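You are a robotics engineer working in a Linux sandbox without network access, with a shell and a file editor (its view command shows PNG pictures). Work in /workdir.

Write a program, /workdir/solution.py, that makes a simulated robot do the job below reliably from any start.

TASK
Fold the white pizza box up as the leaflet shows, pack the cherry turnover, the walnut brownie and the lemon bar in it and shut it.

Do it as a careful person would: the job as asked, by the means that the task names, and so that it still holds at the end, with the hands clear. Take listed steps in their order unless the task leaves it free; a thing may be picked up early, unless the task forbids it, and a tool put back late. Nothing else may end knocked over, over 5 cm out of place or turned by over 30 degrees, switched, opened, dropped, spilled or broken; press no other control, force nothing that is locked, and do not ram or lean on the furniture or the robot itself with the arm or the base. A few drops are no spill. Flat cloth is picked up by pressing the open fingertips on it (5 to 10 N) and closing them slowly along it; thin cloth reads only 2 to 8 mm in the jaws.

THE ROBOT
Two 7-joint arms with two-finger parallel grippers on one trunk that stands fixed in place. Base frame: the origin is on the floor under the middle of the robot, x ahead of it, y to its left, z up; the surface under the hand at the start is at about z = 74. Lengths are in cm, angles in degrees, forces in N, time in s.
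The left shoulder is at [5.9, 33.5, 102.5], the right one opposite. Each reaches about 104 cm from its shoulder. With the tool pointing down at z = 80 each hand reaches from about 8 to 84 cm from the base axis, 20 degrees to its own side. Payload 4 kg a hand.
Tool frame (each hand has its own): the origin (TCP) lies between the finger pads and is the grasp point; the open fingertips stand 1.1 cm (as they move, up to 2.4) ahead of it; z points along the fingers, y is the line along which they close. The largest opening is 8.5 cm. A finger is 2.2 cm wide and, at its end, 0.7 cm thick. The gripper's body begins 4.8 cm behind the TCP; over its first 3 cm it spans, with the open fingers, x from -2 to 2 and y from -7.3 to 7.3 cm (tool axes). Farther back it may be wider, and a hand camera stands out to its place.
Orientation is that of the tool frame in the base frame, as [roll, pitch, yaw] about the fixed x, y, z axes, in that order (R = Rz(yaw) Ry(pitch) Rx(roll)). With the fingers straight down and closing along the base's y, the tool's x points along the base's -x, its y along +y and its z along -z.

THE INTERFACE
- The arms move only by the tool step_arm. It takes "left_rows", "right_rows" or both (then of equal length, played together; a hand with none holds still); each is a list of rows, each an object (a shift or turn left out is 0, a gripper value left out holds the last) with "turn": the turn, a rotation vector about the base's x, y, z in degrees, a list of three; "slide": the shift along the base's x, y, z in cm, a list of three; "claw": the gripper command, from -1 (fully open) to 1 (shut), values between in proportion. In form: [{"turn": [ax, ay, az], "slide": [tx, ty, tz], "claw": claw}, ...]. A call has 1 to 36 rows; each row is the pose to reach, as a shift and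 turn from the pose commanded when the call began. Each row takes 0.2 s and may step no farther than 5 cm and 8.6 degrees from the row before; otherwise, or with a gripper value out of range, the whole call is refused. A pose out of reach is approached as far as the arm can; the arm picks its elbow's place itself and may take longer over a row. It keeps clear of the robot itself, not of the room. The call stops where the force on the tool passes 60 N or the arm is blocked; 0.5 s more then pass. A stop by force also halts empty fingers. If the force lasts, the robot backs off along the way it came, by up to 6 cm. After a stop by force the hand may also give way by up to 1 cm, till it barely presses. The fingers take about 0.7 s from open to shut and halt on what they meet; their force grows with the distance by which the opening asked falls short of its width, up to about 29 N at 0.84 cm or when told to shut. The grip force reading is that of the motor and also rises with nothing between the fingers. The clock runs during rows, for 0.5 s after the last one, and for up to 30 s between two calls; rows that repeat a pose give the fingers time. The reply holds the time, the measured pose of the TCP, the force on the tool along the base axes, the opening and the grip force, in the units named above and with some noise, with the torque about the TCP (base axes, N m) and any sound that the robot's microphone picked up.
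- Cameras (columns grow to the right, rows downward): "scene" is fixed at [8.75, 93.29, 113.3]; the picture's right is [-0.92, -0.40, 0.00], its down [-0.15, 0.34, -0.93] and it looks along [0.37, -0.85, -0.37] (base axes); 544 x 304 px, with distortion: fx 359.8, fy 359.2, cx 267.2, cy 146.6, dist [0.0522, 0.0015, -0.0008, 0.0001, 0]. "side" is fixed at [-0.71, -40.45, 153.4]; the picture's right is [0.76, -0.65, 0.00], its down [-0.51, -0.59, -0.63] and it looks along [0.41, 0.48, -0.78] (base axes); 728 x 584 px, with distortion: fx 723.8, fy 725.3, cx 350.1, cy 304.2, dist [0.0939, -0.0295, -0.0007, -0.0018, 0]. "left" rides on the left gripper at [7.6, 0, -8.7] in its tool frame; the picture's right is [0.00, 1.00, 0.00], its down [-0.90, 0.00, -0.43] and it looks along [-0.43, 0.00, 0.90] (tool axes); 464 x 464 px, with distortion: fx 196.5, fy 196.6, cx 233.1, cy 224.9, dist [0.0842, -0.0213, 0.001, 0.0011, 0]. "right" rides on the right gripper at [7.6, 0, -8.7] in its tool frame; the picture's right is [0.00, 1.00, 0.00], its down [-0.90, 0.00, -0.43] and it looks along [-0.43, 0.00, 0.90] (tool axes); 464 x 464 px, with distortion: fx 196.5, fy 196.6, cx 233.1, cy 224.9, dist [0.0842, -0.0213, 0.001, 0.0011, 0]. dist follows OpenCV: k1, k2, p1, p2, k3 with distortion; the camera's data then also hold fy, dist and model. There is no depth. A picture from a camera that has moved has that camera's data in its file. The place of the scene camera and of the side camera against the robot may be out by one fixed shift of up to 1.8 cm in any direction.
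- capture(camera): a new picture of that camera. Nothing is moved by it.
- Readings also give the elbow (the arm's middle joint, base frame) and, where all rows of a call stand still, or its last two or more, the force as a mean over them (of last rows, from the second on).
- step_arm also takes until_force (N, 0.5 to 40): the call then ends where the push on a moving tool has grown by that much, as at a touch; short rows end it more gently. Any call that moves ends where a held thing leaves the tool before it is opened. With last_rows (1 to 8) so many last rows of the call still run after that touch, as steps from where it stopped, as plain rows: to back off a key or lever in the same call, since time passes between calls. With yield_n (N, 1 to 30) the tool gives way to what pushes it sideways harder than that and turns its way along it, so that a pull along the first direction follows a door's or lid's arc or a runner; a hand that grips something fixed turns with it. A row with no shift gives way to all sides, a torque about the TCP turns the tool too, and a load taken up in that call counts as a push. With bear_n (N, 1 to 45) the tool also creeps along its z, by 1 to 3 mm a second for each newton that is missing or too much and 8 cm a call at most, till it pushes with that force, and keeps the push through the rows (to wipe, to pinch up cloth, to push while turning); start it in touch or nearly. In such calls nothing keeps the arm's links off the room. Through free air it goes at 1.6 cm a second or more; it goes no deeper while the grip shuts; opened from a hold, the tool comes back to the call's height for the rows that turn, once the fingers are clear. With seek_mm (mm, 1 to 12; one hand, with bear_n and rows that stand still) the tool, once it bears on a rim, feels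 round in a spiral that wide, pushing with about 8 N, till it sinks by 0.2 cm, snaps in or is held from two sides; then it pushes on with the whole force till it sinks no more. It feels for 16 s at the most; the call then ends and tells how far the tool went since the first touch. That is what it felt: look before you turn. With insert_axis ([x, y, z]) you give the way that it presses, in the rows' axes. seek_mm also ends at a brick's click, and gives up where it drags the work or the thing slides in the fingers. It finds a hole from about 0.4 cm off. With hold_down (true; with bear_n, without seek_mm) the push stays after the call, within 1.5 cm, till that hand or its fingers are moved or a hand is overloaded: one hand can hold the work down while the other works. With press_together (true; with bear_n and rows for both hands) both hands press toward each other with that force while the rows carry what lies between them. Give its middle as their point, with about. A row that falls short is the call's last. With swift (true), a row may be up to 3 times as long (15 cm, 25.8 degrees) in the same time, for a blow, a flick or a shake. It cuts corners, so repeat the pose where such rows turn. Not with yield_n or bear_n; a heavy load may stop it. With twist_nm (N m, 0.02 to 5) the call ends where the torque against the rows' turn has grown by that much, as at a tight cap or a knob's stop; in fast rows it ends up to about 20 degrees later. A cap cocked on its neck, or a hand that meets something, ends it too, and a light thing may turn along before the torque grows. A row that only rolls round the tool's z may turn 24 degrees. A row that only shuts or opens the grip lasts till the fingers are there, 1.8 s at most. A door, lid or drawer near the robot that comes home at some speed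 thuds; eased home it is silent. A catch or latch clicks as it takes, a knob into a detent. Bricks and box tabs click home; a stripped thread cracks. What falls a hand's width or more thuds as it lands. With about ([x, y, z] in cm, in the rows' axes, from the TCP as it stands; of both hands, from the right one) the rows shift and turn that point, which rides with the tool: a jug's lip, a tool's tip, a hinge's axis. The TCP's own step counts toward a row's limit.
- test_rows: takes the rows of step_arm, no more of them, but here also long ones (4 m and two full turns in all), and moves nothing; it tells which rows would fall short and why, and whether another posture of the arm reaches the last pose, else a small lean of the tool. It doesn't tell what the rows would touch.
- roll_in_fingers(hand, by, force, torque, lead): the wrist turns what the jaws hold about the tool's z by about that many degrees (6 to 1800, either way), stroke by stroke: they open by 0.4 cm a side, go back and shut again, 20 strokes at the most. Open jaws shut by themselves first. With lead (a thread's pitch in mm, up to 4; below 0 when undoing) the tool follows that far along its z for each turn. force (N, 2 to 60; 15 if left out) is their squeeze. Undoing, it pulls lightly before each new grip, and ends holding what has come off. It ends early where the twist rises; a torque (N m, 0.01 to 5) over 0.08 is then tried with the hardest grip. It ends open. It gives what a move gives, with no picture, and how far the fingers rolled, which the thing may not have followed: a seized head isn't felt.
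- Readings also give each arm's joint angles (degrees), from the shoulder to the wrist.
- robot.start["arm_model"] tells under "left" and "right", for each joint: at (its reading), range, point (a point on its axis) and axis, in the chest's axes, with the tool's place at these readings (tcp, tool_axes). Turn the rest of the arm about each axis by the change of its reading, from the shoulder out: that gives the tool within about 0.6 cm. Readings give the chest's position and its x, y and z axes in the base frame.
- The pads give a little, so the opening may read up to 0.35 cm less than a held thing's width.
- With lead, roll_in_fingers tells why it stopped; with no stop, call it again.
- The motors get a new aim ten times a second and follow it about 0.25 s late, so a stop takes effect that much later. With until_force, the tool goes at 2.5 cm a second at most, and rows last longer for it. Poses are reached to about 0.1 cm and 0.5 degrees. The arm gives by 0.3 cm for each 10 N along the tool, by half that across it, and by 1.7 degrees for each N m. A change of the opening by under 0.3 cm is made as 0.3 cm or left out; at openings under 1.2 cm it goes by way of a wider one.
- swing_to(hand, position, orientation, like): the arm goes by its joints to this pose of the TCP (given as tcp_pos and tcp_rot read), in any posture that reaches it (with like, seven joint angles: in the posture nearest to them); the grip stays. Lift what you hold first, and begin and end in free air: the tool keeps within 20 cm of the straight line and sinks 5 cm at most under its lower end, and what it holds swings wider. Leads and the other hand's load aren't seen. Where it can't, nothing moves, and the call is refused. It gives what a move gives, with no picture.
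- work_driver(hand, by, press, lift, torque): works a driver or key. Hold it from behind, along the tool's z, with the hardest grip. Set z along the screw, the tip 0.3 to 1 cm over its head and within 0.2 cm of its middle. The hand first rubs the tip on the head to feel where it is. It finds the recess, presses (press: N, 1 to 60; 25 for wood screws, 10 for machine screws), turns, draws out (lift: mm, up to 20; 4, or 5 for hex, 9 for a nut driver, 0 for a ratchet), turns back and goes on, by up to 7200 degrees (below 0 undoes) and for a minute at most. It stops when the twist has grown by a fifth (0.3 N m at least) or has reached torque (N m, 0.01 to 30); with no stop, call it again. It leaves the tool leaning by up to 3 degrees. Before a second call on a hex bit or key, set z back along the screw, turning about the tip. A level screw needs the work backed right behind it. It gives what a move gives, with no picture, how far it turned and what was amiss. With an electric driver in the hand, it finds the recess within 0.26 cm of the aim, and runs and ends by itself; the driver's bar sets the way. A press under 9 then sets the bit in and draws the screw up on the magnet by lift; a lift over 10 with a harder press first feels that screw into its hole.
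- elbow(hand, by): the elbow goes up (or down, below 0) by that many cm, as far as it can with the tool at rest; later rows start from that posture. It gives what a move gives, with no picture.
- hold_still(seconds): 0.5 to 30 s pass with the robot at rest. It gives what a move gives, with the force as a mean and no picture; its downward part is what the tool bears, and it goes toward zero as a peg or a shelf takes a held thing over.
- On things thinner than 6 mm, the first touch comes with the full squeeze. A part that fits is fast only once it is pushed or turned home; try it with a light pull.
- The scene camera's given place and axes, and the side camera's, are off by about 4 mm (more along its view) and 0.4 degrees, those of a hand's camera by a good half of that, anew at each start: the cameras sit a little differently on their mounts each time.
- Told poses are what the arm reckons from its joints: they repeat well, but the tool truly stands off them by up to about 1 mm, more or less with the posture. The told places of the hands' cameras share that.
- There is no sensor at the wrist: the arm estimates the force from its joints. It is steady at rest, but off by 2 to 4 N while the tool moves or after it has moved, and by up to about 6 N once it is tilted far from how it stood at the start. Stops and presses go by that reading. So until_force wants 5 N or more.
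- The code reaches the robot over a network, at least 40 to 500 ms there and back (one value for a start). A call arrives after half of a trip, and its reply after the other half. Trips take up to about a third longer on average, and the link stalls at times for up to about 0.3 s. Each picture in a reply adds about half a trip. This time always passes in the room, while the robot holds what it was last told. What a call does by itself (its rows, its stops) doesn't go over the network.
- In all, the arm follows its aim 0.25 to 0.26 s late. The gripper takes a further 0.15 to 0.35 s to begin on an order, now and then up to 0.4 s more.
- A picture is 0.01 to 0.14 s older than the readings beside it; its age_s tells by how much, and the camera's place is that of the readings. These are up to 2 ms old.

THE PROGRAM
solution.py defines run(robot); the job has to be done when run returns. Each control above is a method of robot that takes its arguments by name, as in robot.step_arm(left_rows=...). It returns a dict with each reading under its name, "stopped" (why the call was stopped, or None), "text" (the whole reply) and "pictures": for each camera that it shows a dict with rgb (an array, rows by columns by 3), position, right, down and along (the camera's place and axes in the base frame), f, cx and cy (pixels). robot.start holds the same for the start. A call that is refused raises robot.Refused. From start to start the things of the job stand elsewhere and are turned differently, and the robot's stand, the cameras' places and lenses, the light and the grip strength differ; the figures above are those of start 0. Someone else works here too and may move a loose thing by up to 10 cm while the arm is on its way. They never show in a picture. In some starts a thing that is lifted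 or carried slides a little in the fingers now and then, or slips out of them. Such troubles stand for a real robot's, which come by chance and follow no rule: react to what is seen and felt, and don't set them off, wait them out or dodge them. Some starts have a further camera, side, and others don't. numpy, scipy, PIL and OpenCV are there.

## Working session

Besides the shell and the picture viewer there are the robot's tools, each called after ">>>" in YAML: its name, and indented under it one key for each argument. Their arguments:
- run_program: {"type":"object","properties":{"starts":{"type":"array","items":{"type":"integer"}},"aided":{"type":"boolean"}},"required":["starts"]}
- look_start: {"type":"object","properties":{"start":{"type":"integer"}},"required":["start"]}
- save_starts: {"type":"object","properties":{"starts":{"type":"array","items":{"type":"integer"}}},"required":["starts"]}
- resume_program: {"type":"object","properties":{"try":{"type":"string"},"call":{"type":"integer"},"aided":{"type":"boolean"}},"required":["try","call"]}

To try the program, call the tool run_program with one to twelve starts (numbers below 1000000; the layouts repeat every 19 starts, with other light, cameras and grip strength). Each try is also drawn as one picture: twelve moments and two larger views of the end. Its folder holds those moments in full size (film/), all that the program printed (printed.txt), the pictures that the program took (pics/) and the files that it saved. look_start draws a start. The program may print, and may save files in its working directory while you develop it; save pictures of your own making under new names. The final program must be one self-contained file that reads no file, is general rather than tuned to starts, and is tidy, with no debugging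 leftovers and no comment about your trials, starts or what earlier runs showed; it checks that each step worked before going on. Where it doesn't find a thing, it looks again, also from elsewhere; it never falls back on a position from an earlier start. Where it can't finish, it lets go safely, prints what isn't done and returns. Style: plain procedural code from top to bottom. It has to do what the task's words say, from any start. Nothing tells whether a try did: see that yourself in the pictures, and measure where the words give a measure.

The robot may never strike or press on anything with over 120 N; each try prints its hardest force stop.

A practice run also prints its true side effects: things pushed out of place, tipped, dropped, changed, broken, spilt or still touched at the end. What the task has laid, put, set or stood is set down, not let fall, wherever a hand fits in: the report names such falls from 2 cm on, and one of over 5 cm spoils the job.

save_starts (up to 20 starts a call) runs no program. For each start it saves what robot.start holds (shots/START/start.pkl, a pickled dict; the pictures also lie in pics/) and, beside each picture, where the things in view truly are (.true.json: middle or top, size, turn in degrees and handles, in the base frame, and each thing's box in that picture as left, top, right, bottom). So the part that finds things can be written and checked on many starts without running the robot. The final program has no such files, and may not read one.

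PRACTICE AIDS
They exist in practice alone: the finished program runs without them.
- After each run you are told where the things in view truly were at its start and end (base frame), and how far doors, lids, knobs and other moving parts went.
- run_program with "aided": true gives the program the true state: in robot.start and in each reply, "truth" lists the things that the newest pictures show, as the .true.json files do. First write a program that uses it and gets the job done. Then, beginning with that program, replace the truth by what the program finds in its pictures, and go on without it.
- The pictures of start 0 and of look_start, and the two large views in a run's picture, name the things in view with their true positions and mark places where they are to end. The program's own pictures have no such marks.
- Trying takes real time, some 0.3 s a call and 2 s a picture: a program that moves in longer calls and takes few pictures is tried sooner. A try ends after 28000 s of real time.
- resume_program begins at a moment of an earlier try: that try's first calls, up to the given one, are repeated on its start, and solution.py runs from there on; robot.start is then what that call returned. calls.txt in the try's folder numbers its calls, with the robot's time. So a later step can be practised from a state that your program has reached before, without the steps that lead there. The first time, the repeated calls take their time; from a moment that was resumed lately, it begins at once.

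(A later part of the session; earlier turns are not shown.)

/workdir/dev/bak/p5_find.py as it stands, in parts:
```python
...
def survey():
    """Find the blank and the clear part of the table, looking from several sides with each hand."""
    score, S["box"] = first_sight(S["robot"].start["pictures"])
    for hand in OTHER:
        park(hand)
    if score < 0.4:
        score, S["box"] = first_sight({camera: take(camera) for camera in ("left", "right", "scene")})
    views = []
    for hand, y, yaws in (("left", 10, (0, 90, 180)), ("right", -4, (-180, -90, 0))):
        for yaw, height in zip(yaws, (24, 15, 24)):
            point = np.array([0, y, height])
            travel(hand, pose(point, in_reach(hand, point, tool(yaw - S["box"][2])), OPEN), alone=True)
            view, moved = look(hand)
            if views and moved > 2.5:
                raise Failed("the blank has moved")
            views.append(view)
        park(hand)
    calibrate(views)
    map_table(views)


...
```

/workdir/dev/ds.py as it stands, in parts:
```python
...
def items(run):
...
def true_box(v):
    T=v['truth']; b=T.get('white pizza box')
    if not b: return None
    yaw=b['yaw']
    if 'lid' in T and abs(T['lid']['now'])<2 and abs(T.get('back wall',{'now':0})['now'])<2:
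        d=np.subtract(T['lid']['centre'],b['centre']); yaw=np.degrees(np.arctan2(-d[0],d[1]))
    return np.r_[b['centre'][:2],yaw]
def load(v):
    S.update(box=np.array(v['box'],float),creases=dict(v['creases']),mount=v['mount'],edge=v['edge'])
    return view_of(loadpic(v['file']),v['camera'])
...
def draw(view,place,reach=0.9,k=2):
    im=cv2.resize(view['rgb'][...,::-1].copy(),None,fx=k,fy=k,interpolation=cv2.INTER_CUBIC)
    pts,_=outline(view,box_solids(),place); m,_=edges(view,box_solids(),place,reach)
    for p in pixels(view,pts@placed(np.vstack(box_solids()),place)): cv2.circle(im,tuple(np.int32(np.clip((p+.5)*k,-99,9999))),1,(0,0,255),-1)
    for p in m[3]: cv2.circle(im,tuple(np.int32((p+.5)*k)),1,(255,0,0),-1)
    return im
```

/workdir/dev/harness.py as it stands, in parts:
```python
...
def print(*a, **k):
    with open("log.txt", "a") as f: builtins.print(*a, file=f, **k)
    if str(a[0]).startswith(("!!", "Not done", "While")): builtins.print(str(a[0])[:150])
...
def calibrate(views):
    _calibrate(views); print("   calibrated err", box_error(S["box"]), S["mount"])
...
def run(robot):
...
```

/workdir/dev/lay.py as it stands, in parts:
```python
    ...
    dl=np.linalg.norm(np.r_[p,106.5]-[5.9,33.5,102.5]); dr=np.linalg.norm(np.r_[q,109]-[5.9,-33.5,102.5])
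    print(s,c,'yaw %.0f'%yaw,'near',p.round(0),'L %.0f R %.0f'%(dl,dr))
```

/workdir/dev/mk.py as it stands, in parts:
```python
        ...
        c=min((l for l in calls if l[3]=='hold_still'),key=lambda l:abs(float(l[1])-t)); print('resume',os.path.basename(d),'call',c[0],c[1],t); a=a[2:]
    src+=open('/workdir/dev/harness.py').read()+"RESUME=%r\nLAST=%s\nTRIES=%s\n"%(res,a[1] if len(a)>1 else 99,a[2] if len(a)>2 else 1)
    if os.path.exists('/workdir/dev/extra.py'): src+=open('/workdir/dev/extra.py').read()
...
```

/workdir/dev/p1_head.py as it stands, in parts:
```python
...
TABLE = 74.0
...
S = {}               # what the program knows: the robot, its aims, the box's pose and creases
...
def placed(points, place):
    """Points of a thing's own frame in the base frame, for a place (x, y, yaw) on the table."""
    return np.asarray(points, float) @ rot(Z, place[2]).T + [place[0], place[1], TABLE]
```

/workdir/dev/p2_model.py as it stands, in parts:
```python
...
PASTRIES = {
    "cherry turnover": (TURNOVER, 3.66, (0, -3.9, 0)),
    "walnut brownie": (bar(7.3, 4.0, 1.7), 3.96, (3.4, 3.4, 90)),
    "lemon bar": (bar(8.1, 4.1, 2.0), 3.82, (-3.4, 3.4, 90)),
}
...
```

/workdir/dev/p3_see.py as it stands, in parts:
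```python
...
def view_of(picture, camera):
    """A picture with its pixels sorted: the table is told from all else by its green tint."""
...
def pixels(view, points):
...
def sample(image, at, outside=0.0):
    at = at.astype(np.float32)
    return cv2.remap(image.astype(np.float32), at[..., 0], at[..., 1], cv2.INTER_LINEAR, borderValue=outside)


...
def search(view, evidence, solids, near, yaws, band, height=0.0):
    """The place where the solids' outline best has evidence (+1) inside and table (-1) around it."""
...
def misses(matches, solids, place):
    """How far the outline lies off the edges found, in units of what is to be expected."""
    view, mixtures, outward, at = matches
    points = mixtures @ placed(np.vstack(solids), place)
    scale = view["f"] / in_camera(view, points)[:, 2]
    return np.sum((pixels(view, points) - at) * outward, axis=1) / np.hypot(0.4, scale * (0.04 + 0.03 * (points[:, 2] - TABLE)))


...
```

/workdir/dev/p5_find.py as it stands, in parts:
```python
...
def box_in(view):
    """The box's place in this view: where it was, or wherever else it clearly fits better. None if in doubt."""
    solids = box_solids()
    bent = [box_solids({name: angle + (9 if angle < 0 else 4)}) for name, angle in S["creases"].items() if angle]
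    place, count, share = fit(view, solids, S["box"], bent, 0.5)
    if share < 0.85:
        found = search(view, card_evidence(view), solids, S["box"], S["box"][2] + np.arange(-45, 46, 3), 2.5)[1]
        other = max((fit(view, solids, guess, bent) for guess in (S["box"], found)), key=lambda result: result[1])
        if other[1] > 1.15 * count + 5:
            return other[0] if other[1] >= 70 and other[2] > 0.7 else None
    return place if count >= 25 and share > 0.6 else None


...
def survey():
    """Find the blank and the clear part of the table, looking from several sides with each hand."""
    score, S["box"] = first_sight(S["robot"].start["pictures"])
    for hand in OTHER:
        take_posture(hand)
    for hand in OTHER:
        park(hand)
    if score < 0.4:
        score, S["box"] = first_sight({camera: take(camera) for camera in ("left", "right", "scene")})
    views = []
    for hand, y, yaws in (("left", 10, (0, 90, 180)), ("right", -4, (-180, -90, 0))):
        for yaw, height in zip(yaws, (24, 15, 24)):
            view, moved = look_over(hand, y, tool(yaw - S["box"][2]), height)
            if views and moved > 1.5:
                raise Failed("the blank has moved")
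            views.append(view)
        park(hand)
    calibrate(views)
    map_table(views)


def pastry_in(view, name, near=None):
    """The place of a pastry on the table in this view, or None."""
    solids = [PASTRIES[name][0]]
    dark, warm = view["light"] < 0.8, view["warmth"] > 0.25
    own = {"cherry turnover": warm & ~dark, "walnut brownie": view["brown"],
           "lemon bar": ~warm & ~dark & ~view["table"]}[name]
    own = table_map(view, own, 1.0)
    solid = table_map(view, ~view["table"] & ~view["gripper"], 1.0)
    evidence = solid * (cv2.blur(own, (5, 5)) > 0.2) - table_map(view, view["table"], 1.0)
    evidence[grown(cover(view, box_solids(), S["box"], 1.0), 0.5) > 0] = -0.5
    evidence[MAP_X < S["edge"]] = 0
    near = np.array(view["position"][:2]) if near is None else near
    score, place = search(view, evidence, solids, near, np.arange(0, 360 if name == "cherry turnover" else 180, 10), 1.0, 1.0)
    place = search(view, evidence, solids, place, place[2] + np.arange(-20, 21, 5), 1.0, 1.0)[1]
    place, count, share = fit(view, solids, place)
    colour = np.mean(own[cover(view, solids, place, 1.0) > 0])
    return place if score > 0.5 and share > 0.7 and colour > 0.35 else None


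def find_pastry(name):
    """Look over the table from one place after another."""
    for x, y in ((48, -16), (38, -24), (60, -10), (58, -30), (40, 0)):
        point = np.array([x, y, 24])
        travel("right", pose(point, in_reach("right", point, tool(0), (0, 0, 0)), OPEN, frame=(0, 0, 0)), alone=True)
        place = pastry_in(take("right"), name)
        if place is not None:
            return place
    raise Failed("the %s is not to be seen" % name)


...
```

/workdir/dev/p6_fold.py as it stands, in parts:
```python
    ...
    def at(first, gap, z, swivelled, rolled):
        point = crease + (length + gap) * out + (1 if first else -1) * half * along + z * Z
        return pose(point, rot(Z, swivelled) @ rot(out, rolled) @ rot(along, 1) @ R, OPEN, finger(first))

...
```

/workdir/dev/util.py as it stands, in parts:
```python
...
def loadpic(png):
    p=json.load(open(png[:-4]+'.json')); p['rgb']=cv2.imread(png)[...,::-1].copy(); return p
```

```bash
cd /workdir; cat > dev/moves.py <<'EOF'
import sys,glob,pickle,numpy as np,re
for d in sys.argv[1:]:
    last={}; out=[]
    cks=[(pickle.load(open(f,'rb'))['time'],int(f[-6:-4])) for f in sorted(glob.glob(d+'/ck*.pkl'))]
    for f in sorted(glob.glob(d+'/view*.pkl')):
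        v=pickle.load(open(f,'rb'))
        for n,t in v['truth'].items():
            if n.split()[0] in('cherry','walnut','lemon'):
                c=np.array(t['centre'])
                if n in last and np.linalg.norm(c-last[n][0])>0.8 and (np.linalg.norm(c[:2]-v['box'][:2])>9): out.append('%s %s->%s (views %s..%s)'%(n[:1],last[n][0],c,last[n][1],f[-7:-4]))
                last[n]=(c,f[-7:-4])
    print(d,out)
EOF
python3 dev/moves.py runs/040_* runs/037_*; grep -n "look\|==\|place" runs/040_start14/log.txt | head -48 | cut -c1-100
```

```text
runs/040_start0 []
runs/040_start11 []
runs/040_start12 []
runs/040_start13 ['c [ 47.  -12.2  75. ]->[ 55.7 -14.2  75. ] (views 041..042)']
runs/040_start14 ['w [ 44.1 -21.7  74.9]->[ 50.8 -18.2  74.8] (views 022..023)', 'w [ 50.8 -18.2  74.8]->[ 50.1 -17.2  74.6] (views 024..025)', 'w [ 50.1 -17.2  74.6]->[ 49.3 -16.9  74.6] (views 025..026)', 'w [ 49.3 -16.9  74.6]->[ 48.5 -16.7  74.6] (views 028..029)']
runs/040_start18 []
runs/040_start3 []
runs/040_start4 []
runs/040_start5 []
runs/040_start6 []
runs/040_start8 []
runs/040_start9 []
runs/037_start0 []
runs/037_start1 []
runs/037_start10 []
runs/037_start13 []
runs/037_start16 []
runs/037_start17 ['l [65.7 -7.3 75. ]->[72.4 -5.9 75. ] (views 053..054)']
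runs/037_start18 []
runs/037_start7 []
1:== 0 finding the blank t=1.1
2:   look l t=17 [51.33 11.91 10.07] err [-0.07 -0.19 -0.19] moved 1.1 198/0.79,196/0.78,198/0.79 
3:   look l t=22 [51.35 11.79 10.36] err [-0.05 -0.31  0.09] moved 0.2 108/0.67,108/0.67,108/0.67 
4:   look l t=28 [51.29 12.22 10.31] err [-0.11  0.12  0.05] moved 0.4 225/0.90 
5:   look r t=35 [51.   11.98 10.28] err [-0.4  -0.12  0.28] moved 0.4 176/0.79,180/0.81,175/0.78 
6:   look r t=43 [51.47 11.56  9.95] err [ 0.07 -0.54 -0.05] moved 0.7 77/0.58,81/0.61,81/0.61,139/0
7:   look r t=48 [51.67 12.03 10.01] err [ 0.27 -0.07  0.01] moved 0.5 173/0.87 
9:== 1 folding the near side t=53.2
10:   look l t=57 [51.35 12.04 10.2 ] err [-0.05 -0.06 -0.06] moved 0.1 136/1.00 
12:   look r t=71 [51.28 12.13 10.03] err [-0.12  0.03 -0.23] moved 0.1 98/0.88 
14:== 2 folding the far side t=129.0
15:   place [46.  8.  0.] edge 31.0
16:   look r t=140 [51.48 12.08  9.75] err [-0.02 -0.02 -0.25] moved 0.3 78/0.97 LBE=-22 LFE=-22 LS=
17:   look r t=155 [45.89  8.05 -0.1 ] err [-0.01 -0.05 -0.1 ] moved 0.1 81/1.00 LBE=-22 LFE=-22 LS=
18:   look r t=164 [45.86  8.24 -0.02] err [-0.04  0.14 -0.02] moved 0.2 94/0.89 LBE=-22 LFE=-22 LS=
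20:   look l t=179 [45.92  8.05  0.29] err [-0.08 -0.05  0.29] moved 0.2 106/0.92 LBE=-22 LFE=-22 LS
22:== 3 folding the back ears t=237.4
23:   place None edge 31.0
24:   look r t=254 [45.82  8.07  0.57] err [0.02 0.07 0.57] moved 0.2 124/0.93 LBE=-22 LFE=-22 LS=90
26:   look l t=270 [45.73  8.07  0.35] err [-0.07  0.07  0.11] moved 0.1 183/0.92 LBE=-22 LFE=-22 LS
27:   look l t=320 [45.74  8.15  0.5 ] err [-0.06  0.15  0.01] moved 0.1 178/0.96 LBE=95 LFE=-22 LS=
28:== 4 folding the front ears t=323.8
29:   look l t=329 [45.68  8.17  0.42] err [-0.12  0.17 -0.06] moved 0.1 154/0.96 LBE=95 LFE=-22 LS=
31:   look r t=342 [45.77  8.03  0.46] err [-0.03  0.03 -0.02] moved 0.2 139/0.92 LBE=95 LFE=-22 LS=
32:   look r t=393 [45.78  8.03  0.48] err [-0.02  0.03 -0.01] moved 0.0 123/0.90 LBE=95 LFE=83 LS=8
33:== 5 raising the front wall t=395.0
34:   look r t=397 [45.77  8.03  0.48] err [-0.03  0.03 -0.01] moved 0.0 74/0.87 LBE=95 LFE=83 LS=84
38:   look l t=425 [45.65  8.17  0.45] err [-0.15  0.17 -0.03] moved 0.2 112/0.97 LBE=95 LFE=83 LS=8
40:   look r t=438 [45.78  8.05  0.44] err [-0.02  0.05 -0.05] moved 0.2 75/0.87 LBE=95 LFE=83 LS=84
42:   look r t=458 [45.79  8.01  0.37] err [-0.01  0.01 -0.12] moved 0.1 74/0.88 LBE=95 LFE=83 LS=84
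47:   look l t=510 [45.59  8.35 -0.2 ] err [-0.11  0.15  0.04] moved 0.5 104/0.89 LBE=95 LFE=83 LS=8
49:   look r t=523 [45.65  8.3  -0.36] err [-0.05  0.1  -0.12] moved 0.1 65/0.78,65/0.78,65/0.78 LBE
51:== 6 locking the front wall t=556.0
60:   look r t=613 [45.48  8.37 -0.56] err [-0.12  0.07  0.44] moved 0.2 140/0.99 FW=90 IW=85 LBE=95
61:== 7 folding the far wing t=614.8
62:   place None edge 31.0
63:   look r t=619 [45.48  8.48 -0.79] err [-0.12  0.18 -0.3 ] moved 0.2 99/0.97 IW=85 LBE=95 LS=90 
65:   look l t=633 [45.66  8.39 -0.24] err [0.06 0.09 0.25] moved 0.3 82/0.95 IW=86 LBE=95 LS=90 RBE
67:== 8 folding the near wing t=690.3
68:   place [47.  8.  0.] edge 31.0
69:   look r t=703 [45.4   8.34 -0.45] err [-0.1   0.04 -0.45] moved 0.3 106/1.00 FW=89 IW=86 LBE=95
70:   look r t=717 [46.84  7.92 -0.44] err [-0.16  0.02 -0.44] moved 0.3 105/1.00 FW=89 IW=86 LBE=95
71:   look r t=728 [46.99  8.18 -0.14] err [-0.01  0.28  0.1 ] moved 0.3 113/0.93 IW=86 LBE=95 LS=90
73:   look l t=746 [46.81  7.95 -0.76] err [-0.19  0.05 -0.28] moved 0.4 80/0.95 IW=86 LBE=95 LS=90 
76:== 9 folding the flap t=806.1
77:   look r t=821 [47.18  8.12 -0.85] err [-0.12  0.22 -0.13] moved 0.5 130/1.00 IW=86 LBE=95 LLW=8
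79:   look l t=840 [47.22  8.05 -0.62] err [-0.08  0.15  0.11] moved 0.1 75/0.97 IW=86 LBE=95 LLW=87
81:== 10 packing the cherry turnover t=896.4
```

```bash
cd /workdir; cat dev/ds.py; cat dev/t7.py | head -40; ls runs/040_start18/pics | tail -8; ls runs/040_start18/view* | wc -l
```

```text
import sys,glob,pickle,json,os; sys.path.insert(0,'/workdir/dev')
from util import *
for f in sorted(glob.glob('/workdir/dev/p[1-7]_*.py')): exec(open(f).read())
np.set_printoptions(precision=2, suppress=True, linewidth=200)
def items(run):
    pics=[(f,json.load(open(f[:-4]+'.json'))) for f in sorted(glob.glob(run+'/pics/*_left.png')+glob.glob(run+'/pics/*_right.png'))]
    allp=[f for f in sorted(glob.glob(run+'/pics/*.png')) if not os.path.basename(f).startswith('000')]
    caps=[float(l.split()[1]) for l in open(run+'/calls.txt') if l[0].isdigit() and 'capture' in l]
    times=dict(zip(allp[::-1],caps[::-1]))
    used=0; out=[]
    for vf in sorted(glob.glob(run+'/view*.pkl')):
        v=pickle.load(open(vf,'rb'))
        for k in range(used,len(pics)):
            f,j=pics[k]
            if f.endswith(v['camera']+'.png') and np.allclose(j['position'],v['position'],atol=0.011):
                used=k+1; v['file']=f; v['t']=times.get(f,0); out.append(v); break
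    return out
def true_box(v):
    T=v['truth']; b=T.get('white pizza box')
    if not b: return None
    yaw=b['yaw']
    if 'lid' in T and abs(T['lid']['now'])<2 and abs(T.get('back wall',{'now':0})['now'])<2:
        d=np.subtract(T['lid']['centre'],b['centre']); yaw=np.degrees(np.arctan2(-d[0],d[1]))
    return np.r_[b['centre'][:2],yaw]
def load(v):
    S.update(box=np.array(v['box'],float),creases=dict(v['creases']),mount=v['mount'],edge=v['edge'])
    return view_of(loadpic(v['file']),v['camera'])
NAMES={'front wall':'front','wall top':'rim','inner wall':'inner','back wall':'back','lid':'lid','lid flap':'flap'}
for a,b in (('left','near'),('right','far')): NAMES.update({a+' side':b+' side',a+' front ear':b+' front ear',a+' back ear':b+' back ear',a+' lid wing':b+' wing'})
def true_creases(v): return {NAMES[n]:t['now'] for n,t in v['truth'].items() if n in NAMES}
def draw(view,place,reach=0.9,k=2):
    im=cv2.resize(view['rgb'][...,::-1].copy(),None,fx=k,fy=k,interpolation=cv2.INTER_CUBIC)
    pts,_=outline(view,box_solids(),place); m,_=edges(view,box_solids(),place,reach)
    for p in pixels(view,pts@placed(np.vstack(box_solids()),place)): cv2.circle(im,tuple(np.int32(np.clip((p+.5)*k,-99,9999))),1,(0,0,255),-1)
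    for p in m[3]: cv2.circle(im,tuple(np.int32((p+.5)*k)),1,(255,0,0),-1)
    return im
exec(open('/workdir/dev/ds.py').read())
import multiprocessing as mp,time
if len(sys.argv)>1: exec(open(sys.argv[1]).read())
NOM={'side':(0,35,89),'front ear':(-20,0,85),'back ear':(-20,0,96),'front':(0,50,90),'rim':(0,28,45,88),'inner':(0,10,55,92),'wing':(0,35,88),'flap':(0,35,82),'back':(0,34,60,88),'lid':(0,25,58,73,91)}
def nominal(v):
    c={**dict.fromkeys(PANELS,0),**v['creases']}
    for n,a in true_creases(v).items():
        if abs(a-c[n])>22 or (c[n]==0 and abs(a)>10): c[n]=min(NOM[n.replace('near ','').replace('far ','')],key=lambda x:abs(x-a))
    return c
def err(p,t):
    ends=[[0,-12,0],[0,0,0],[0,28,0]]; return np.linalg.norm(placed(ends,p)-placed(ends,t),axis=1).max()
def job(a):
    k,v=a; view=load(v); S['creases']=nominal(v); t=true_box(v); rng=np.random.default_rng(k); out=[]
    for d,yw in ((0.25,0.4),(1.2,2),(6,15)):
        a=rng.uniform(0,6.28); S['box']=t+[d*np.cos(a),d*np.sin(a),yw*rng.uniform(-1,1)]
        p=box_in(view); out.append(np.nan if p is None else err(p,t))
    return out
V=[]
for run in sorted(glob.glob('runs/0[3-9]*_start*')):
    if not os.path.exists(run+'/view001.pkl') or run[5:8]=='035': continue
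    seen=[]
    for v in items(run):
        if true_box(v) is None or not v['mount'] or v['position'][1]<true_box(v)[1]-28: continue
        if v['creases']==dict.fromkeys(PANELS,0) and not v['edge']: continue
        key=np.r_[v['position'],[v['creases'].get(n,0) for n in PANELS]]
        if any(np.abs(key-s).max()<1 for s in seen): continue
        seen.append(key); V.append(v)
t0=time.time()
with mp.Pool(os.cpu_count()) as P: R=np.array(P.map(job,list(enumerate(V))))
print(len(V),'views %.0fs'%(time.time()-t0))
for c,n in enumerate(('small','1.2cm','6cm')):
    r=R[:,c]; print(n,'None',np.isnan(r).sum(),'median %.2f'%np.nanmedian(r),'>0.6:',(r>0.6).sum(),'>1:',(r>1).sum(),'>2:',(r>2).sum())
for v,r in zip(V,R):
    if not (r<0.8).all() and (r[0]<9 or 0): print(v["file"][9:].replace("/pics",""),int(v["t"]),r,(np.array(v["position"])-np.r_[true_box(v)[:2],74]).round(0),sum(abs(a)>0 for a in v["creases"].values()))
487_right.json
487_right.png
491_right.json
491_right.png
494_right.json
494_right.png
495_side.json
495_side.png
78
```

```bash
cd /workdir; cat > dev/t8.py <<'EOF'
exec(open('/workdir/dev/ds.py').read())
import multiprocessing as mp
src=open('/workdir/dev/p5_find.py').read(); a=src.index('def pastry_in'); b=src.index('def find_pastry')
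exec(src[a:b].replace('def pastry_in','def pastry_dbg').replace('return place if','return place,score,share,colour,place if'))
def job(v):
    view=load(v); out=[]
    for n in PASTRIES:
        t=v['truth'].get(n)
        if not t: continue
        c=np.array(t['centre']); tcp=np.array(v['position'])
        if np.linalg.norm(c[:2]-v['box'][:2])<13 or np.linalg.norm(c[:2]-tcp[:2])>9.5 or tcp[2]>95: continue
        p,sc,sh,co,ok=pastry_dbg(view,n,np.r_[c[:2]+0.2,0])
        out.append((v['file'][5:].replace('/pics',''),n[0],round(tcp[2]-74),'err %.2f'%np.linalg.norm(p[:2]-c[:2]),'yaw %.0f'%((p[2]-t['yaw']+90)%180-90),round(sc,2),round(sh,2),round(co,2),ok is not None))
    return out
V=[v for run in sorted(glob.glob('runs/040*')+glob.glob('runs/037*')) for v in items(run) if v['camera']=='right' and v['creases'].get('flap') and not v['creases'].get('back')]
with mp.Pool(os.cpu_count()) as P: R=[r for o in P.map(job,V) for r in o]
print(len(R))
for n in 'cwl':
  for h in (0,1):
    q=[r for r in R if r[1]==n and (r[2]>16)==h]; A=np.array([r[5:8] for r in q]); print(n,h,len(q),'score',np.percentile(A[:,0],[0,10,50]),'share',np.percentile(A[:,1],[0,10,50]),'colour',np.percentile(A[:,2],[0,10,50]))
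k=0
for r in R:
    if (not r[-1] or float(r[3][4:])>0.35) and ('start18' not in r[0] or (k:=k+1)<3): print(*r)
EOF
OMP_NUM_THREADS=1 python3 dev/t8.py
```

```text
146
c 0 29 score [0.64 0.67 0.72] share [0.82 0.85 0.94] colour [0.26 0.27 0.49]
c 1 30 score [0.79 0.81 0.83] share [0.82 0.91 0.94] colour [0.55 0.56 0.71]
w 0 15 score [0.62 0.7  0.76] share [0.8 1.  1. ] colour [0.45 0.48 0.67]
w 1 15 score [0.71 0.78 0.79] share [0.85 1.   1.  ] colour [0.56 0.62 0.67]
l 0 28 score [0.36 0.37 0.57] share [0.35 0.35 0.86] colour [0.27 0.28 0.51]
l 1 29 score [0.47 0.47 0.68] share [0.36 0.59 0.93] colour [0.48 0.48 0.6 ]
037_start10/430_right.png l 18 err 0.09 yaw 1 0.58 0.66 0.58 False
037_start10/433_right.png l 14 err 0.28 yaw 1 0.42 0.61 0.53 False
037_start10/462_right.png l 18 err 0.08 yaw 1 0.58 0.64 0.58 False
037_start10/465_right.png l 14 err 0.28 yaw 1 0.42 0.58 0.52 False
037_start7/357_right.png l 18 err 0.36 yaw -12 0.5 0.36 0.57 False
037_start7/360_right.png l 14 err 0.18 yaw -1 0.36 0.81 0.34 False
040_start11/447_right.png l 18 err 0.07 yaw -0 0.6 0.64 0.57 False
040_start11/451_right.png l 14 err 0.11 yaw 0 0.54 0.5 0.54 False
040_start18/356_right.png l 18 err 0.08 yaw 5 0.48 0.61 0.49 False
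040_start18/359_right.png c 14 err 0.05 yaw -0 0.68 0.94 0.26 False
```

```bash
cd /workdir; cat > dev/t9.py <<'EOF'
exec(open('/workdir/dev/ds.py').read())
fs=['040_start18/pics/359_right.png','040_start18/pics/356_right.png','037_start10/pics/433_right.png','037_start7/pics/360_right.png','040_start11/pics/451_right.png']
rows=[[],[]]
for f in fs:
    v=view_of(loadpic('runs/'+f),'right'); im=v['rgb'][...,::-1].copy()
    m=np.zeros_like(im); dark=v['light']<0.8; warm=v['warmth']>0.25
    m[v['table']]=(90,90,0); m[warm&~dark]=(0,160,255); m[warm&dark]=(0,0,255); m[v['brown']]=(0,60,120); m[~warm&~dark&~v['table']]=(255,255,255)
    rows[0].append(im[60:420,60:420]); rows[1].append(m[60:420,60:420])
cv2.imwrite('dev/a.png',np.vstack([np.hstack(r) for r in rows]))
EOF
python3 dev/t9.py
```

```text
(no output)
```

View /workdir/dev/a.png

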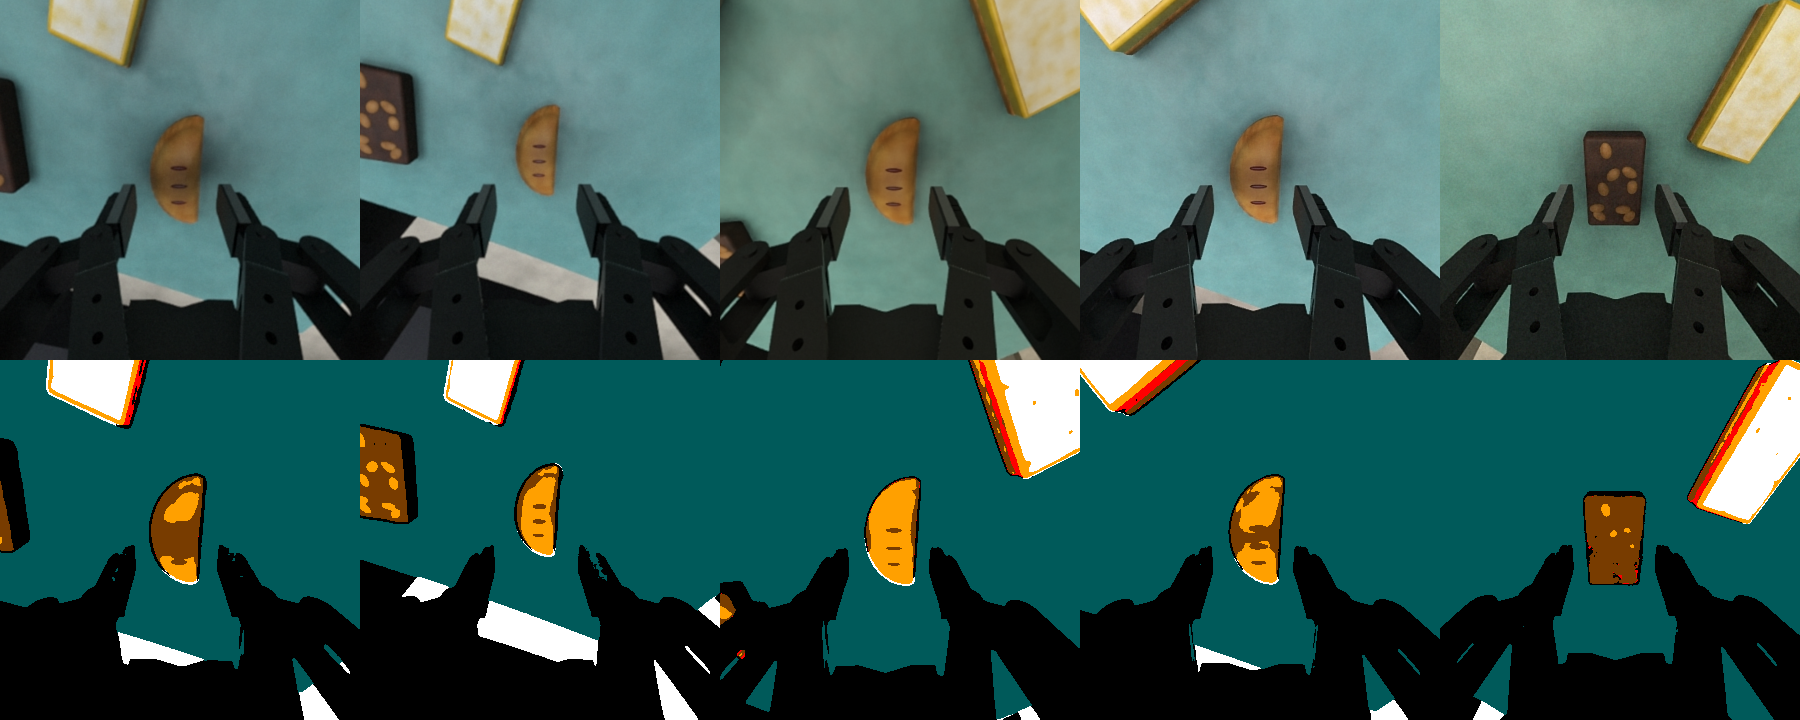

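```bash
cd /workdir; cat > dev/t9.py <<'EOF'
exec(open('/workdir/dev/ds.py').read())
import multiprocessing as mp
def job(v):
    view=load(v); out=[]
    for n in PASTRIES:
        t=v['truth'].get(n)
        if not t: continue
        c=np.array(t['centre']); tcp=np.array(v['position'])
        if np.linalg.norm(c[:2]-v['box'][:2])<13: continue
        if t['tilt']: continue
        P=placed(np.array([[x,y,1.7] for x in np.linspace(-3,3,13) for y in np.linspace(-1.2,1.0,7)]),np.r_[c[:2],t['yaw']]); at=pixels(view,P)[None]
        if at.min()<5 or at.max()>459 or sample(view['table'],at).mean()>0.1 or (at[...,1].max()>290 and tcp[2]>90): continue
        out.append((n[0],tcp[2]-74,np.percentile(sample(view['light'],at),[30,50,70]),np.percentile(sample(view['warmth'],at),[30,50,70]),v['file']))
    return out
V=[v for run in sorted(glob.glob('runs/040*')+glob.glob('runs/03[4-7]*')) for v in items(run) if v['camera']=='right' and v['creases'].get('flap') and not v['creases'].get('back')]
with mp.Pool(os.cpu_count()) as P: R=[r for o in P.map(job,V) for r in o]
for n in 'cwl':
  for lo,hi in ((0,16),(16,22),(22,50)):
    q=[r for r in R if r[0]==n and lo<r[1]<=hi]
    print(n,lo,len(q),'light med',np.percentile([r[2][1] for r in q],[0,5,50,95,100]),'warm med',np.percentile([r[3][1] for r in q],[0,5,50,95,100]))
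EOF
OMP_NUM_THREADS=1 python3 dev/t9.py
```

```text
c 0 33 light med [0.73 0.75 0.87 1.42 1.44] warm med [0.38 0.39 0.44 0.48 0.49]
c 16 31 light med [0.87 0.89 0.99 1.2  1.23] warm med [0.38 0.39 0.43 0.49 0.5 ]
c 22 38 light med [0.25 1.13 1.18 1.29 1.35] warm med [0.12 0.38 0.42 0.48 0.48]
w 0 22 light med [0.18 0.19 0.39 0.54 0.55] warm med [-0.04  0.01  0.21  0.28  0.28]
w 16 32 light med [0.37 0.4  0.5  0.55 0.61] warm med [0.17 0.18 0.21 0.29 0.3 ]
w 22 77 light med [0.42 0.45 0.57 0.63 0.67] warm med [0.06 0.2  0.26 0.32 0.33]
l 0 26 light med [0.12 0.16 1.12 1.48 1.52] warm med [-0.04  0.03  0.12  0.17  0.18]
l 16 24 light med [1.09 1.13 1.34 1.49 1.5 ] warm med [0.04 0.05 0.12 0.17 0.18]
l 22 101 light med [0.21 1.09 1.39 1.51 1.55] warm med [-0.01  0.01  0.1   0.14  0.16]
```

```bash
cd /workdir; cat > dev/sub.py <<'EOF'
import glob
P={int(f.split('/p')[1][0]):f for f in glob.glob('dev/p?_*.py')}
H='dev/harness.py'
def sub(f,a,b,n=1):
    s=open(f).read(); assert s.count(a)==n,(f,a,s.count(a)); open(f,'w').write(s.replace(a,b))
EOF
python3 - <<'EOF'
exec(open('dev/sub.py').read())
sub(P[3],'''    return np.sum((pixels(view, points) - at) * outward, axis=1) / np.hypot(0.4, scale * (0.04 + 0.03 * (points[:, 2] - TABLE)))''',
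'''    doubt = (0.04 if view["camera"] in S["mount"] else 0.16) + 0.03 * (points[:, 2] - TABLE)
    return np.sum((pixels(view, points) - at) * outward, axis=1) / np.hypot(0.4, scale * doubt)''')
sub(P[5],'''    dark, warm = view["light"] < 0.8, view["warmth"] > 0.25
    own = {"cherry turnover": warm & ~dark, "walnut brownie": view["brown"],
           "lemon bar": ~warm & ~dark & ~view["table"]}[name]''','''    light, warm = view["light"], view["warmth"] > 0.25
    own = {"cherry turnover": warm & (light > 0.65), "walnut brownie": view["brown"],
           "lemon bar": ~warm & (light > 0.8) & ~view["table"]}[name]''')
sub(P[5],'''    near = np.array(view["position"][:2]) if near is None else near
''','''    near, least = (np.array(view["position"][:2]), 0.35) if near is None else (near, 0.2)
''')
sub(P[5],'colour > 0.35 else','colour > least else')
EOF
cat > dev/t10.py <<'EOF'
exec(open('/workdir/dev/ds.py').read())
import multiprocessing as mp
_fit=fit; L=[]
def fit(*a):
    r=_fit(*a); L.append(r[2]); return r
def job(run):
    V=[v for v in items(run) if not v['mount']][:7]; views=[]; out=[]
    for v in V:
        view=load(v); t=true_box(v); L.clear(); p=box_in(view); views.append(view)
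        out.append('%.2f/%.1f'%(L[0],np.nan if p is None else np.linalg.norm(p[:2]-t[:2])))
    S['box']=t+[0.5,-0.5,0.5]; calibrate(views[:6]); e=S['box']-t; sh=[]
    for view in views: L.clear(); box_in(view); sh.append(L[0])
    return run[5:],' '.join(out),e,np.array(sh),np.abs(np.r_[S['mount']['left'],S['mount']['right']]).reshape(4,3).max(1)
with mp.Pool(os.cpu_count()) as P:
    for r in P.map(job,sorted(glob.glob('runs/040*')+glob.glob('runs/037*'))): print(*r)
EOF
OMP_NUM_THREADS=1 python3 dev/t10.py; OMP_NUM_THREADS=1 python3 dev/t8.py | head -6
```

```text
037_start0 0.84/0.2 0.96/0.2 0.91/0.3 0.79/0.1 0.84/0.0 0.94/0.5 0.96/0.4 [ 0.02  0.02 -0.28] [0.9  0.97 0.86 0.9  0.89 0.96 0.97] [0.31 0.38 0.37 0.26]
037_start1 0.69/0.2 0.76/0.1 0.75/0.6 0.83/0.1 0.94/0.1 0.88/0.2 0.78/0.2 [ 0.03  0.03 -0.14] [0.71 0.79 0.91 0.87 0.86 0.89 0.74] [0.33 0.19 0.27 0.26]
037_start10 0.99/0.1 0.97/0.3 0.99/0.2 0.99/0.5 0.97/0.3 1.00/0.4 [0.03 0.02 0.51] [0.96 0.98 0.9  0.93 0.96 0.95] [0.21 0.69 0.17 0.3 ]
037_start13 0.85/0.5 0.99/0.1 0.89/0.4 0.99/0.4 0.99/0.3 1.00/0.6 [ 0.   -0.16  0.33] [0.96 0.99 0.96 0.95 0.96 0.94] [0.48 0.32 0.19 0.29]
037_start16 0.81/0.2 0.81/0.2 0.83/0.2 0.76/0.3 0.70/0.2 0.78/0.1 [ 0.04 -0.06  0.38] [0.75 0.78 0.77 0.71 0.7  0.75] [0.12 0.23 0.15 0.39]
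037_start17 0.93/0.3 0.95/0.4 0.93/0.5 0.82/0.3 0.96/0.2 1.00/0.3 [ 0.06 -0.05  0.21] [0.89 0.93 0.86 0.89 0.95 0.96] [0.33 0.33 0.33 0.31]
037_start18 1.00/0.3 0.99/0.2 1.00/0.3 1.00/0.2 0.99/0.2 1.00/0.3 [-0.03 -0.01 -0.23] [0.93 0.99 0.98 0.96 0.99 0.95] [0.33 0.4  0.21 0.22]
037_start7 0.98/0.3 0.99/0.3 0.99/0.4 1.00/0.2 0.99/0.2 1.00/0.5 [-0.12  0.01 -0.41] [0.96 0.98 0.9  0.92 0.98 0.94] [0.32 0.37 0.2  0.47]
040_start0 0.85/0.2 0.97/0.3 0.93/0.3 0.80/0.0 0.93/0.5 0.96/0.4 0.96/0.4 [ 0.02  0.02 -0.23] [0.91 0.97 0.86 0.9  0.94 0.97 0.96] [0.31 0.32 0.37 0.17]
040_start11 0.98/0.2 0.99/0.3 1.00/0.2 1.00/0.1 0.98/0.1 0.99/0.1 1.00/0.1 [-0.01  0.   -0.25] [0.96 0.99 0.93 0.91 0.98 0.97 0.95] [0.11 0.2  0.21 0.07]
040_start12 0.99/0.4 0.99/0.3 1.00/0.2 0.97/0.2 0.97/0.1 1.00/0.2 1.00/0.2 [ 0.03 -0.02 -0.1 ] [0.96 0.99 0.98 0.95 0.97 0.96 0.94] [0.1  0.35 0.34 0.31]
040_start13 0.85/0.5 0.97/0.1 0.88/0.4 0.99/0.4 0.99/0.2 1.00/0.7 [-0.   -0.16  0.35] [0.94 0.99 0.95 0.96 0.96 0.94] [0.5  0.3  0.18 0.32]
040_start14 0.99/0.2 0.99/0.3 0.99/0.2 0.89/0.4 0.95/0.6 0.96/0.5 0.98/0.3 [-0.11  0.01  0.2 ] [0.95 0.99 0.92 0.95 0.98 0.97 0.93] [0.21 0.3  0.26 0.31]
040_start18 1.00/0.3 0.99/0.2 1.00/0.3 1.00/0.2 0.98/0.2 1.00/0.3 [-0.03 -0.01 -0.18] [0.94 0.99 0.96 0.97 0.95 0.97] [0.34 0.37 0.21 0.15]
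040_start3 0.92/0.1 0.97/0.0 0.81/0.2 0.79/0.2 0.96/0.3 0.95/0.2 0.96/0.2 [ 0.07 -0.12 -0.38] [0.92 0.97 0.83 0.82 0.97 0.96 0.95] [0.23 0.33 0.35 0.32]
040_start4 0.98/0.2 0.98/0.4 0.99/0.2 0.87/0.2 0.84/0.7 0.58/nan 0.80/0.2 [-0.07 -0.01 -0.16] [0.96 0.98 0.9  0.94 0.96 0.94 0.96] [0.1  0.36 0.62 0.3 ]
040_start5 0.96/0.2 0.99/0.2 0.95/0.1 1.00/0.3 0.97/0.3 0.99/0.3 [-0.08 -0.16  0.4 ] [0.95 0.99 0.97 0.97 0.94 0.95] [0.25 0.43 0.13 0.74]
040_start6 0.99/0.3 0.99/0.3 0.99/0.4 1.00/0.3 0.98/0.2 0.97/0.3 [ 0.07 -0.03  0.22] [0.91 0.98 0.96 0.96 0.95 0.92] [0.16 0.24 0.25 0.3 ]
040_start8 0.99/0.3 0.99/0.5 1.00/0.3 0.93/0.3 0.95/0.3 0.94/0.4 [ 0.01 -0.03 -0.43] [0.94 0.99 0.98 0.95 0.98 0.93] [0.14 0.3  0.43 0.21]
040_start9 0.71/0.2 0.81/0.5 0.82/0.2 0.80/0.2 0.85/0.5 0.87/0.2 0.95/0.5 [ 0.04 -0.07  0.21] [0.79 0.8  0.8  0.77 0.82 0.86 0.92] [0.37 0.16 0.36 0.14]
146
c 0 29 score [0.78 0.79 0.81] share [0.74 0.84 0.88] colour [0.53 0.57 0.7 ]
c 1 30 score [0.79 0.82 0.85] share [0.82 0.82 0.94] colour [0.72 0.74 0.81]
w 0 15 score [0.62 0.7  0.76] share [0.8 1.  1. ] colour [0.45 0.48 0.67]
w 1 15 score [0.71 0.78 0.79] share [0.85 1.   1.  ] colour [0.56 0.62 0.67]
l 0 28 score [0.36 0.37 0.57] share [0.35 0.35 0.86] colour [0.27 0.28 0.51]
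```

```bash
cd /workdir; python3 - <<'EOF'
exec(open('dev/sub.py').read())
sub(P[3],'else 0.16)','else 0.25)')
sub(P[5],'if views and moved > 1.5:','if views and moved > 2.5:')
sub(P[5],'''    place = search(view, evidence, solids, place, place[2] + np.arange(-20, 21, 5), 1.0, 1.0)[1]
    place, count, share = fit(view, solids, place)
''','''    place = search(view, evidence, solids, place, place[2] + np.arange(-20, 21, 5), 1.0, 1.0)[1]
    place, _, share = fit(view, solids, fit(view, solids, place)[0])
''')
EOF
OMP_NUM_THREADS=1 python3 dev/t10.py | cut -c1-100 | grep "start4\|start14\|start1 \|start16\|start9"; OMP_NUM_THREADS=1 python3 dev/t8.py
```

```text
037_start1 0.78/0.1 0.79/0.1 0.76/0.5 0.88/0.1 0.94/0.1 0.88/0.2 0.78/0.2 [ 0.03  0.03 -0.14] [0.71 
037_start16 0.81/0.2 0.81/0.2 0.83/0.2 0.78/0.3 0.70/0.2 0.78/0.1 [ 0.04 -0.06  0.38] [0.75 0.78 0.7
040_start14 0.99/0.2 0.99/0.2 0.99/0.2 0.99/0.4 0.95/0.6 0.99/0.5 1.00/0.3 [-0.11  0.01  0.2 ] [0.95
040_start4 0.98/0.2 0.99/0.4 0.99/0.2 0.94/0.2 0.93/0.6 0.91/0.3 0.94/0.3 [-0.07 -0.01 -0.16] [0.96 
040_start9 0.81/0.3 0.81/0.5 0.82/0.2 0.80/0.2 0.86/0.5 0.90/0.2 0.95/0.5 [ 0.04 -0.07  0.21] [0.79 
146
c 0 29 score [0.78 0.79 0.81] share [0.82 0.87 0.94] colour [0.54 0.56 0.71]
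c 1 30 score [0.79 0.82 0.85] share [0.88 0.91 0.97] colour [0.72 0.74 0.8 ]
w 0 15 score [0.62 0.7  0.76] share [0.8 1.  1. ] colour [0.45 0.48 0.67]
w 1 15 score [0.71 0.78 0.79] share [0.85 1.   1.  ] colour [0.56 0.62 0.66]
l 0 28 score [0.36 0.37 0.57] share [0.35 0.35 0.88] colour [0.27 0.28 0.51]
l 1 29 score [0.47 0.47 0.68] share [0.42 0.66 0.97] colour [0.48 0.48 0.61]
037_start10/430_right.png l 18 err 0.08 yaw 1 0.58 0.64 0.58 False
037_start10/433_right.png l 14 err 0.27 yaw 1 0.42 0.59 0.53 False
037_start10/462_right.png l 18 err 0.08 yaw 1 0.58 0.66 0.58 False
037_start10/465_right.png l 14 err 0.29 yaw 1 0.42 0.63 0.52 False
037_start7/357_right.png l 18 err 0.26 yaw -10 0.5 0.42 0.58 False
037_start7/360_right.png l 14 err 0.17 yaw -1 0.36 0.81 0.34 False
040_start11/447_right.png l 18 err 0.07 yaw -0 0.6 0.55 0.57 False
040_start11/451_right.png l 14 err 0.11 yaw 0 0.54 0.5 0.54 False
040_start18/356_right.png l 18 err 0.13 yaw 0 0.48 0.97 0.49 False
040_start18/359_right.png l 14 err 2.89 yaw -90 0.37 0.35 0.34 False
```

```bash
cd /workdir; cat > dev/t9.py <<'EOF'
exec(open('/workdir/dev/ds.py').read())
ims=[]
for run,k in (('037_start16',4),('040_start9',0),('037_start1',0)):
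    v=items('runs/'+run)[k]; view=load(v); p=box_in(view); ims.append(draw(view,p)[:700,100:830])
    t=view['table']; print(run,np.median(view['rgb'][t],axis=0),np.median(view['green'][t]),np.median(view['green'][~t&(view['light']>0.9)]),np.median(view['rgb'][~t&(view['light']>0.9)],axis=0))
cv2.imwrite('dev/a.png',np.hstack(ims))
EOF
python3 dev/t9.py
```

```text
037_start16 [133. 181. 168.] 0.26515523 -0.051596135 [247. 236. 219.]
040_start9 [126. 176. 163.] 0.27870038 -0.026951395 [233. 228. 209.]
037_start1 [135. 194. 192.] 0.2995797 0.0023612534 [247. 248. 244.]
```

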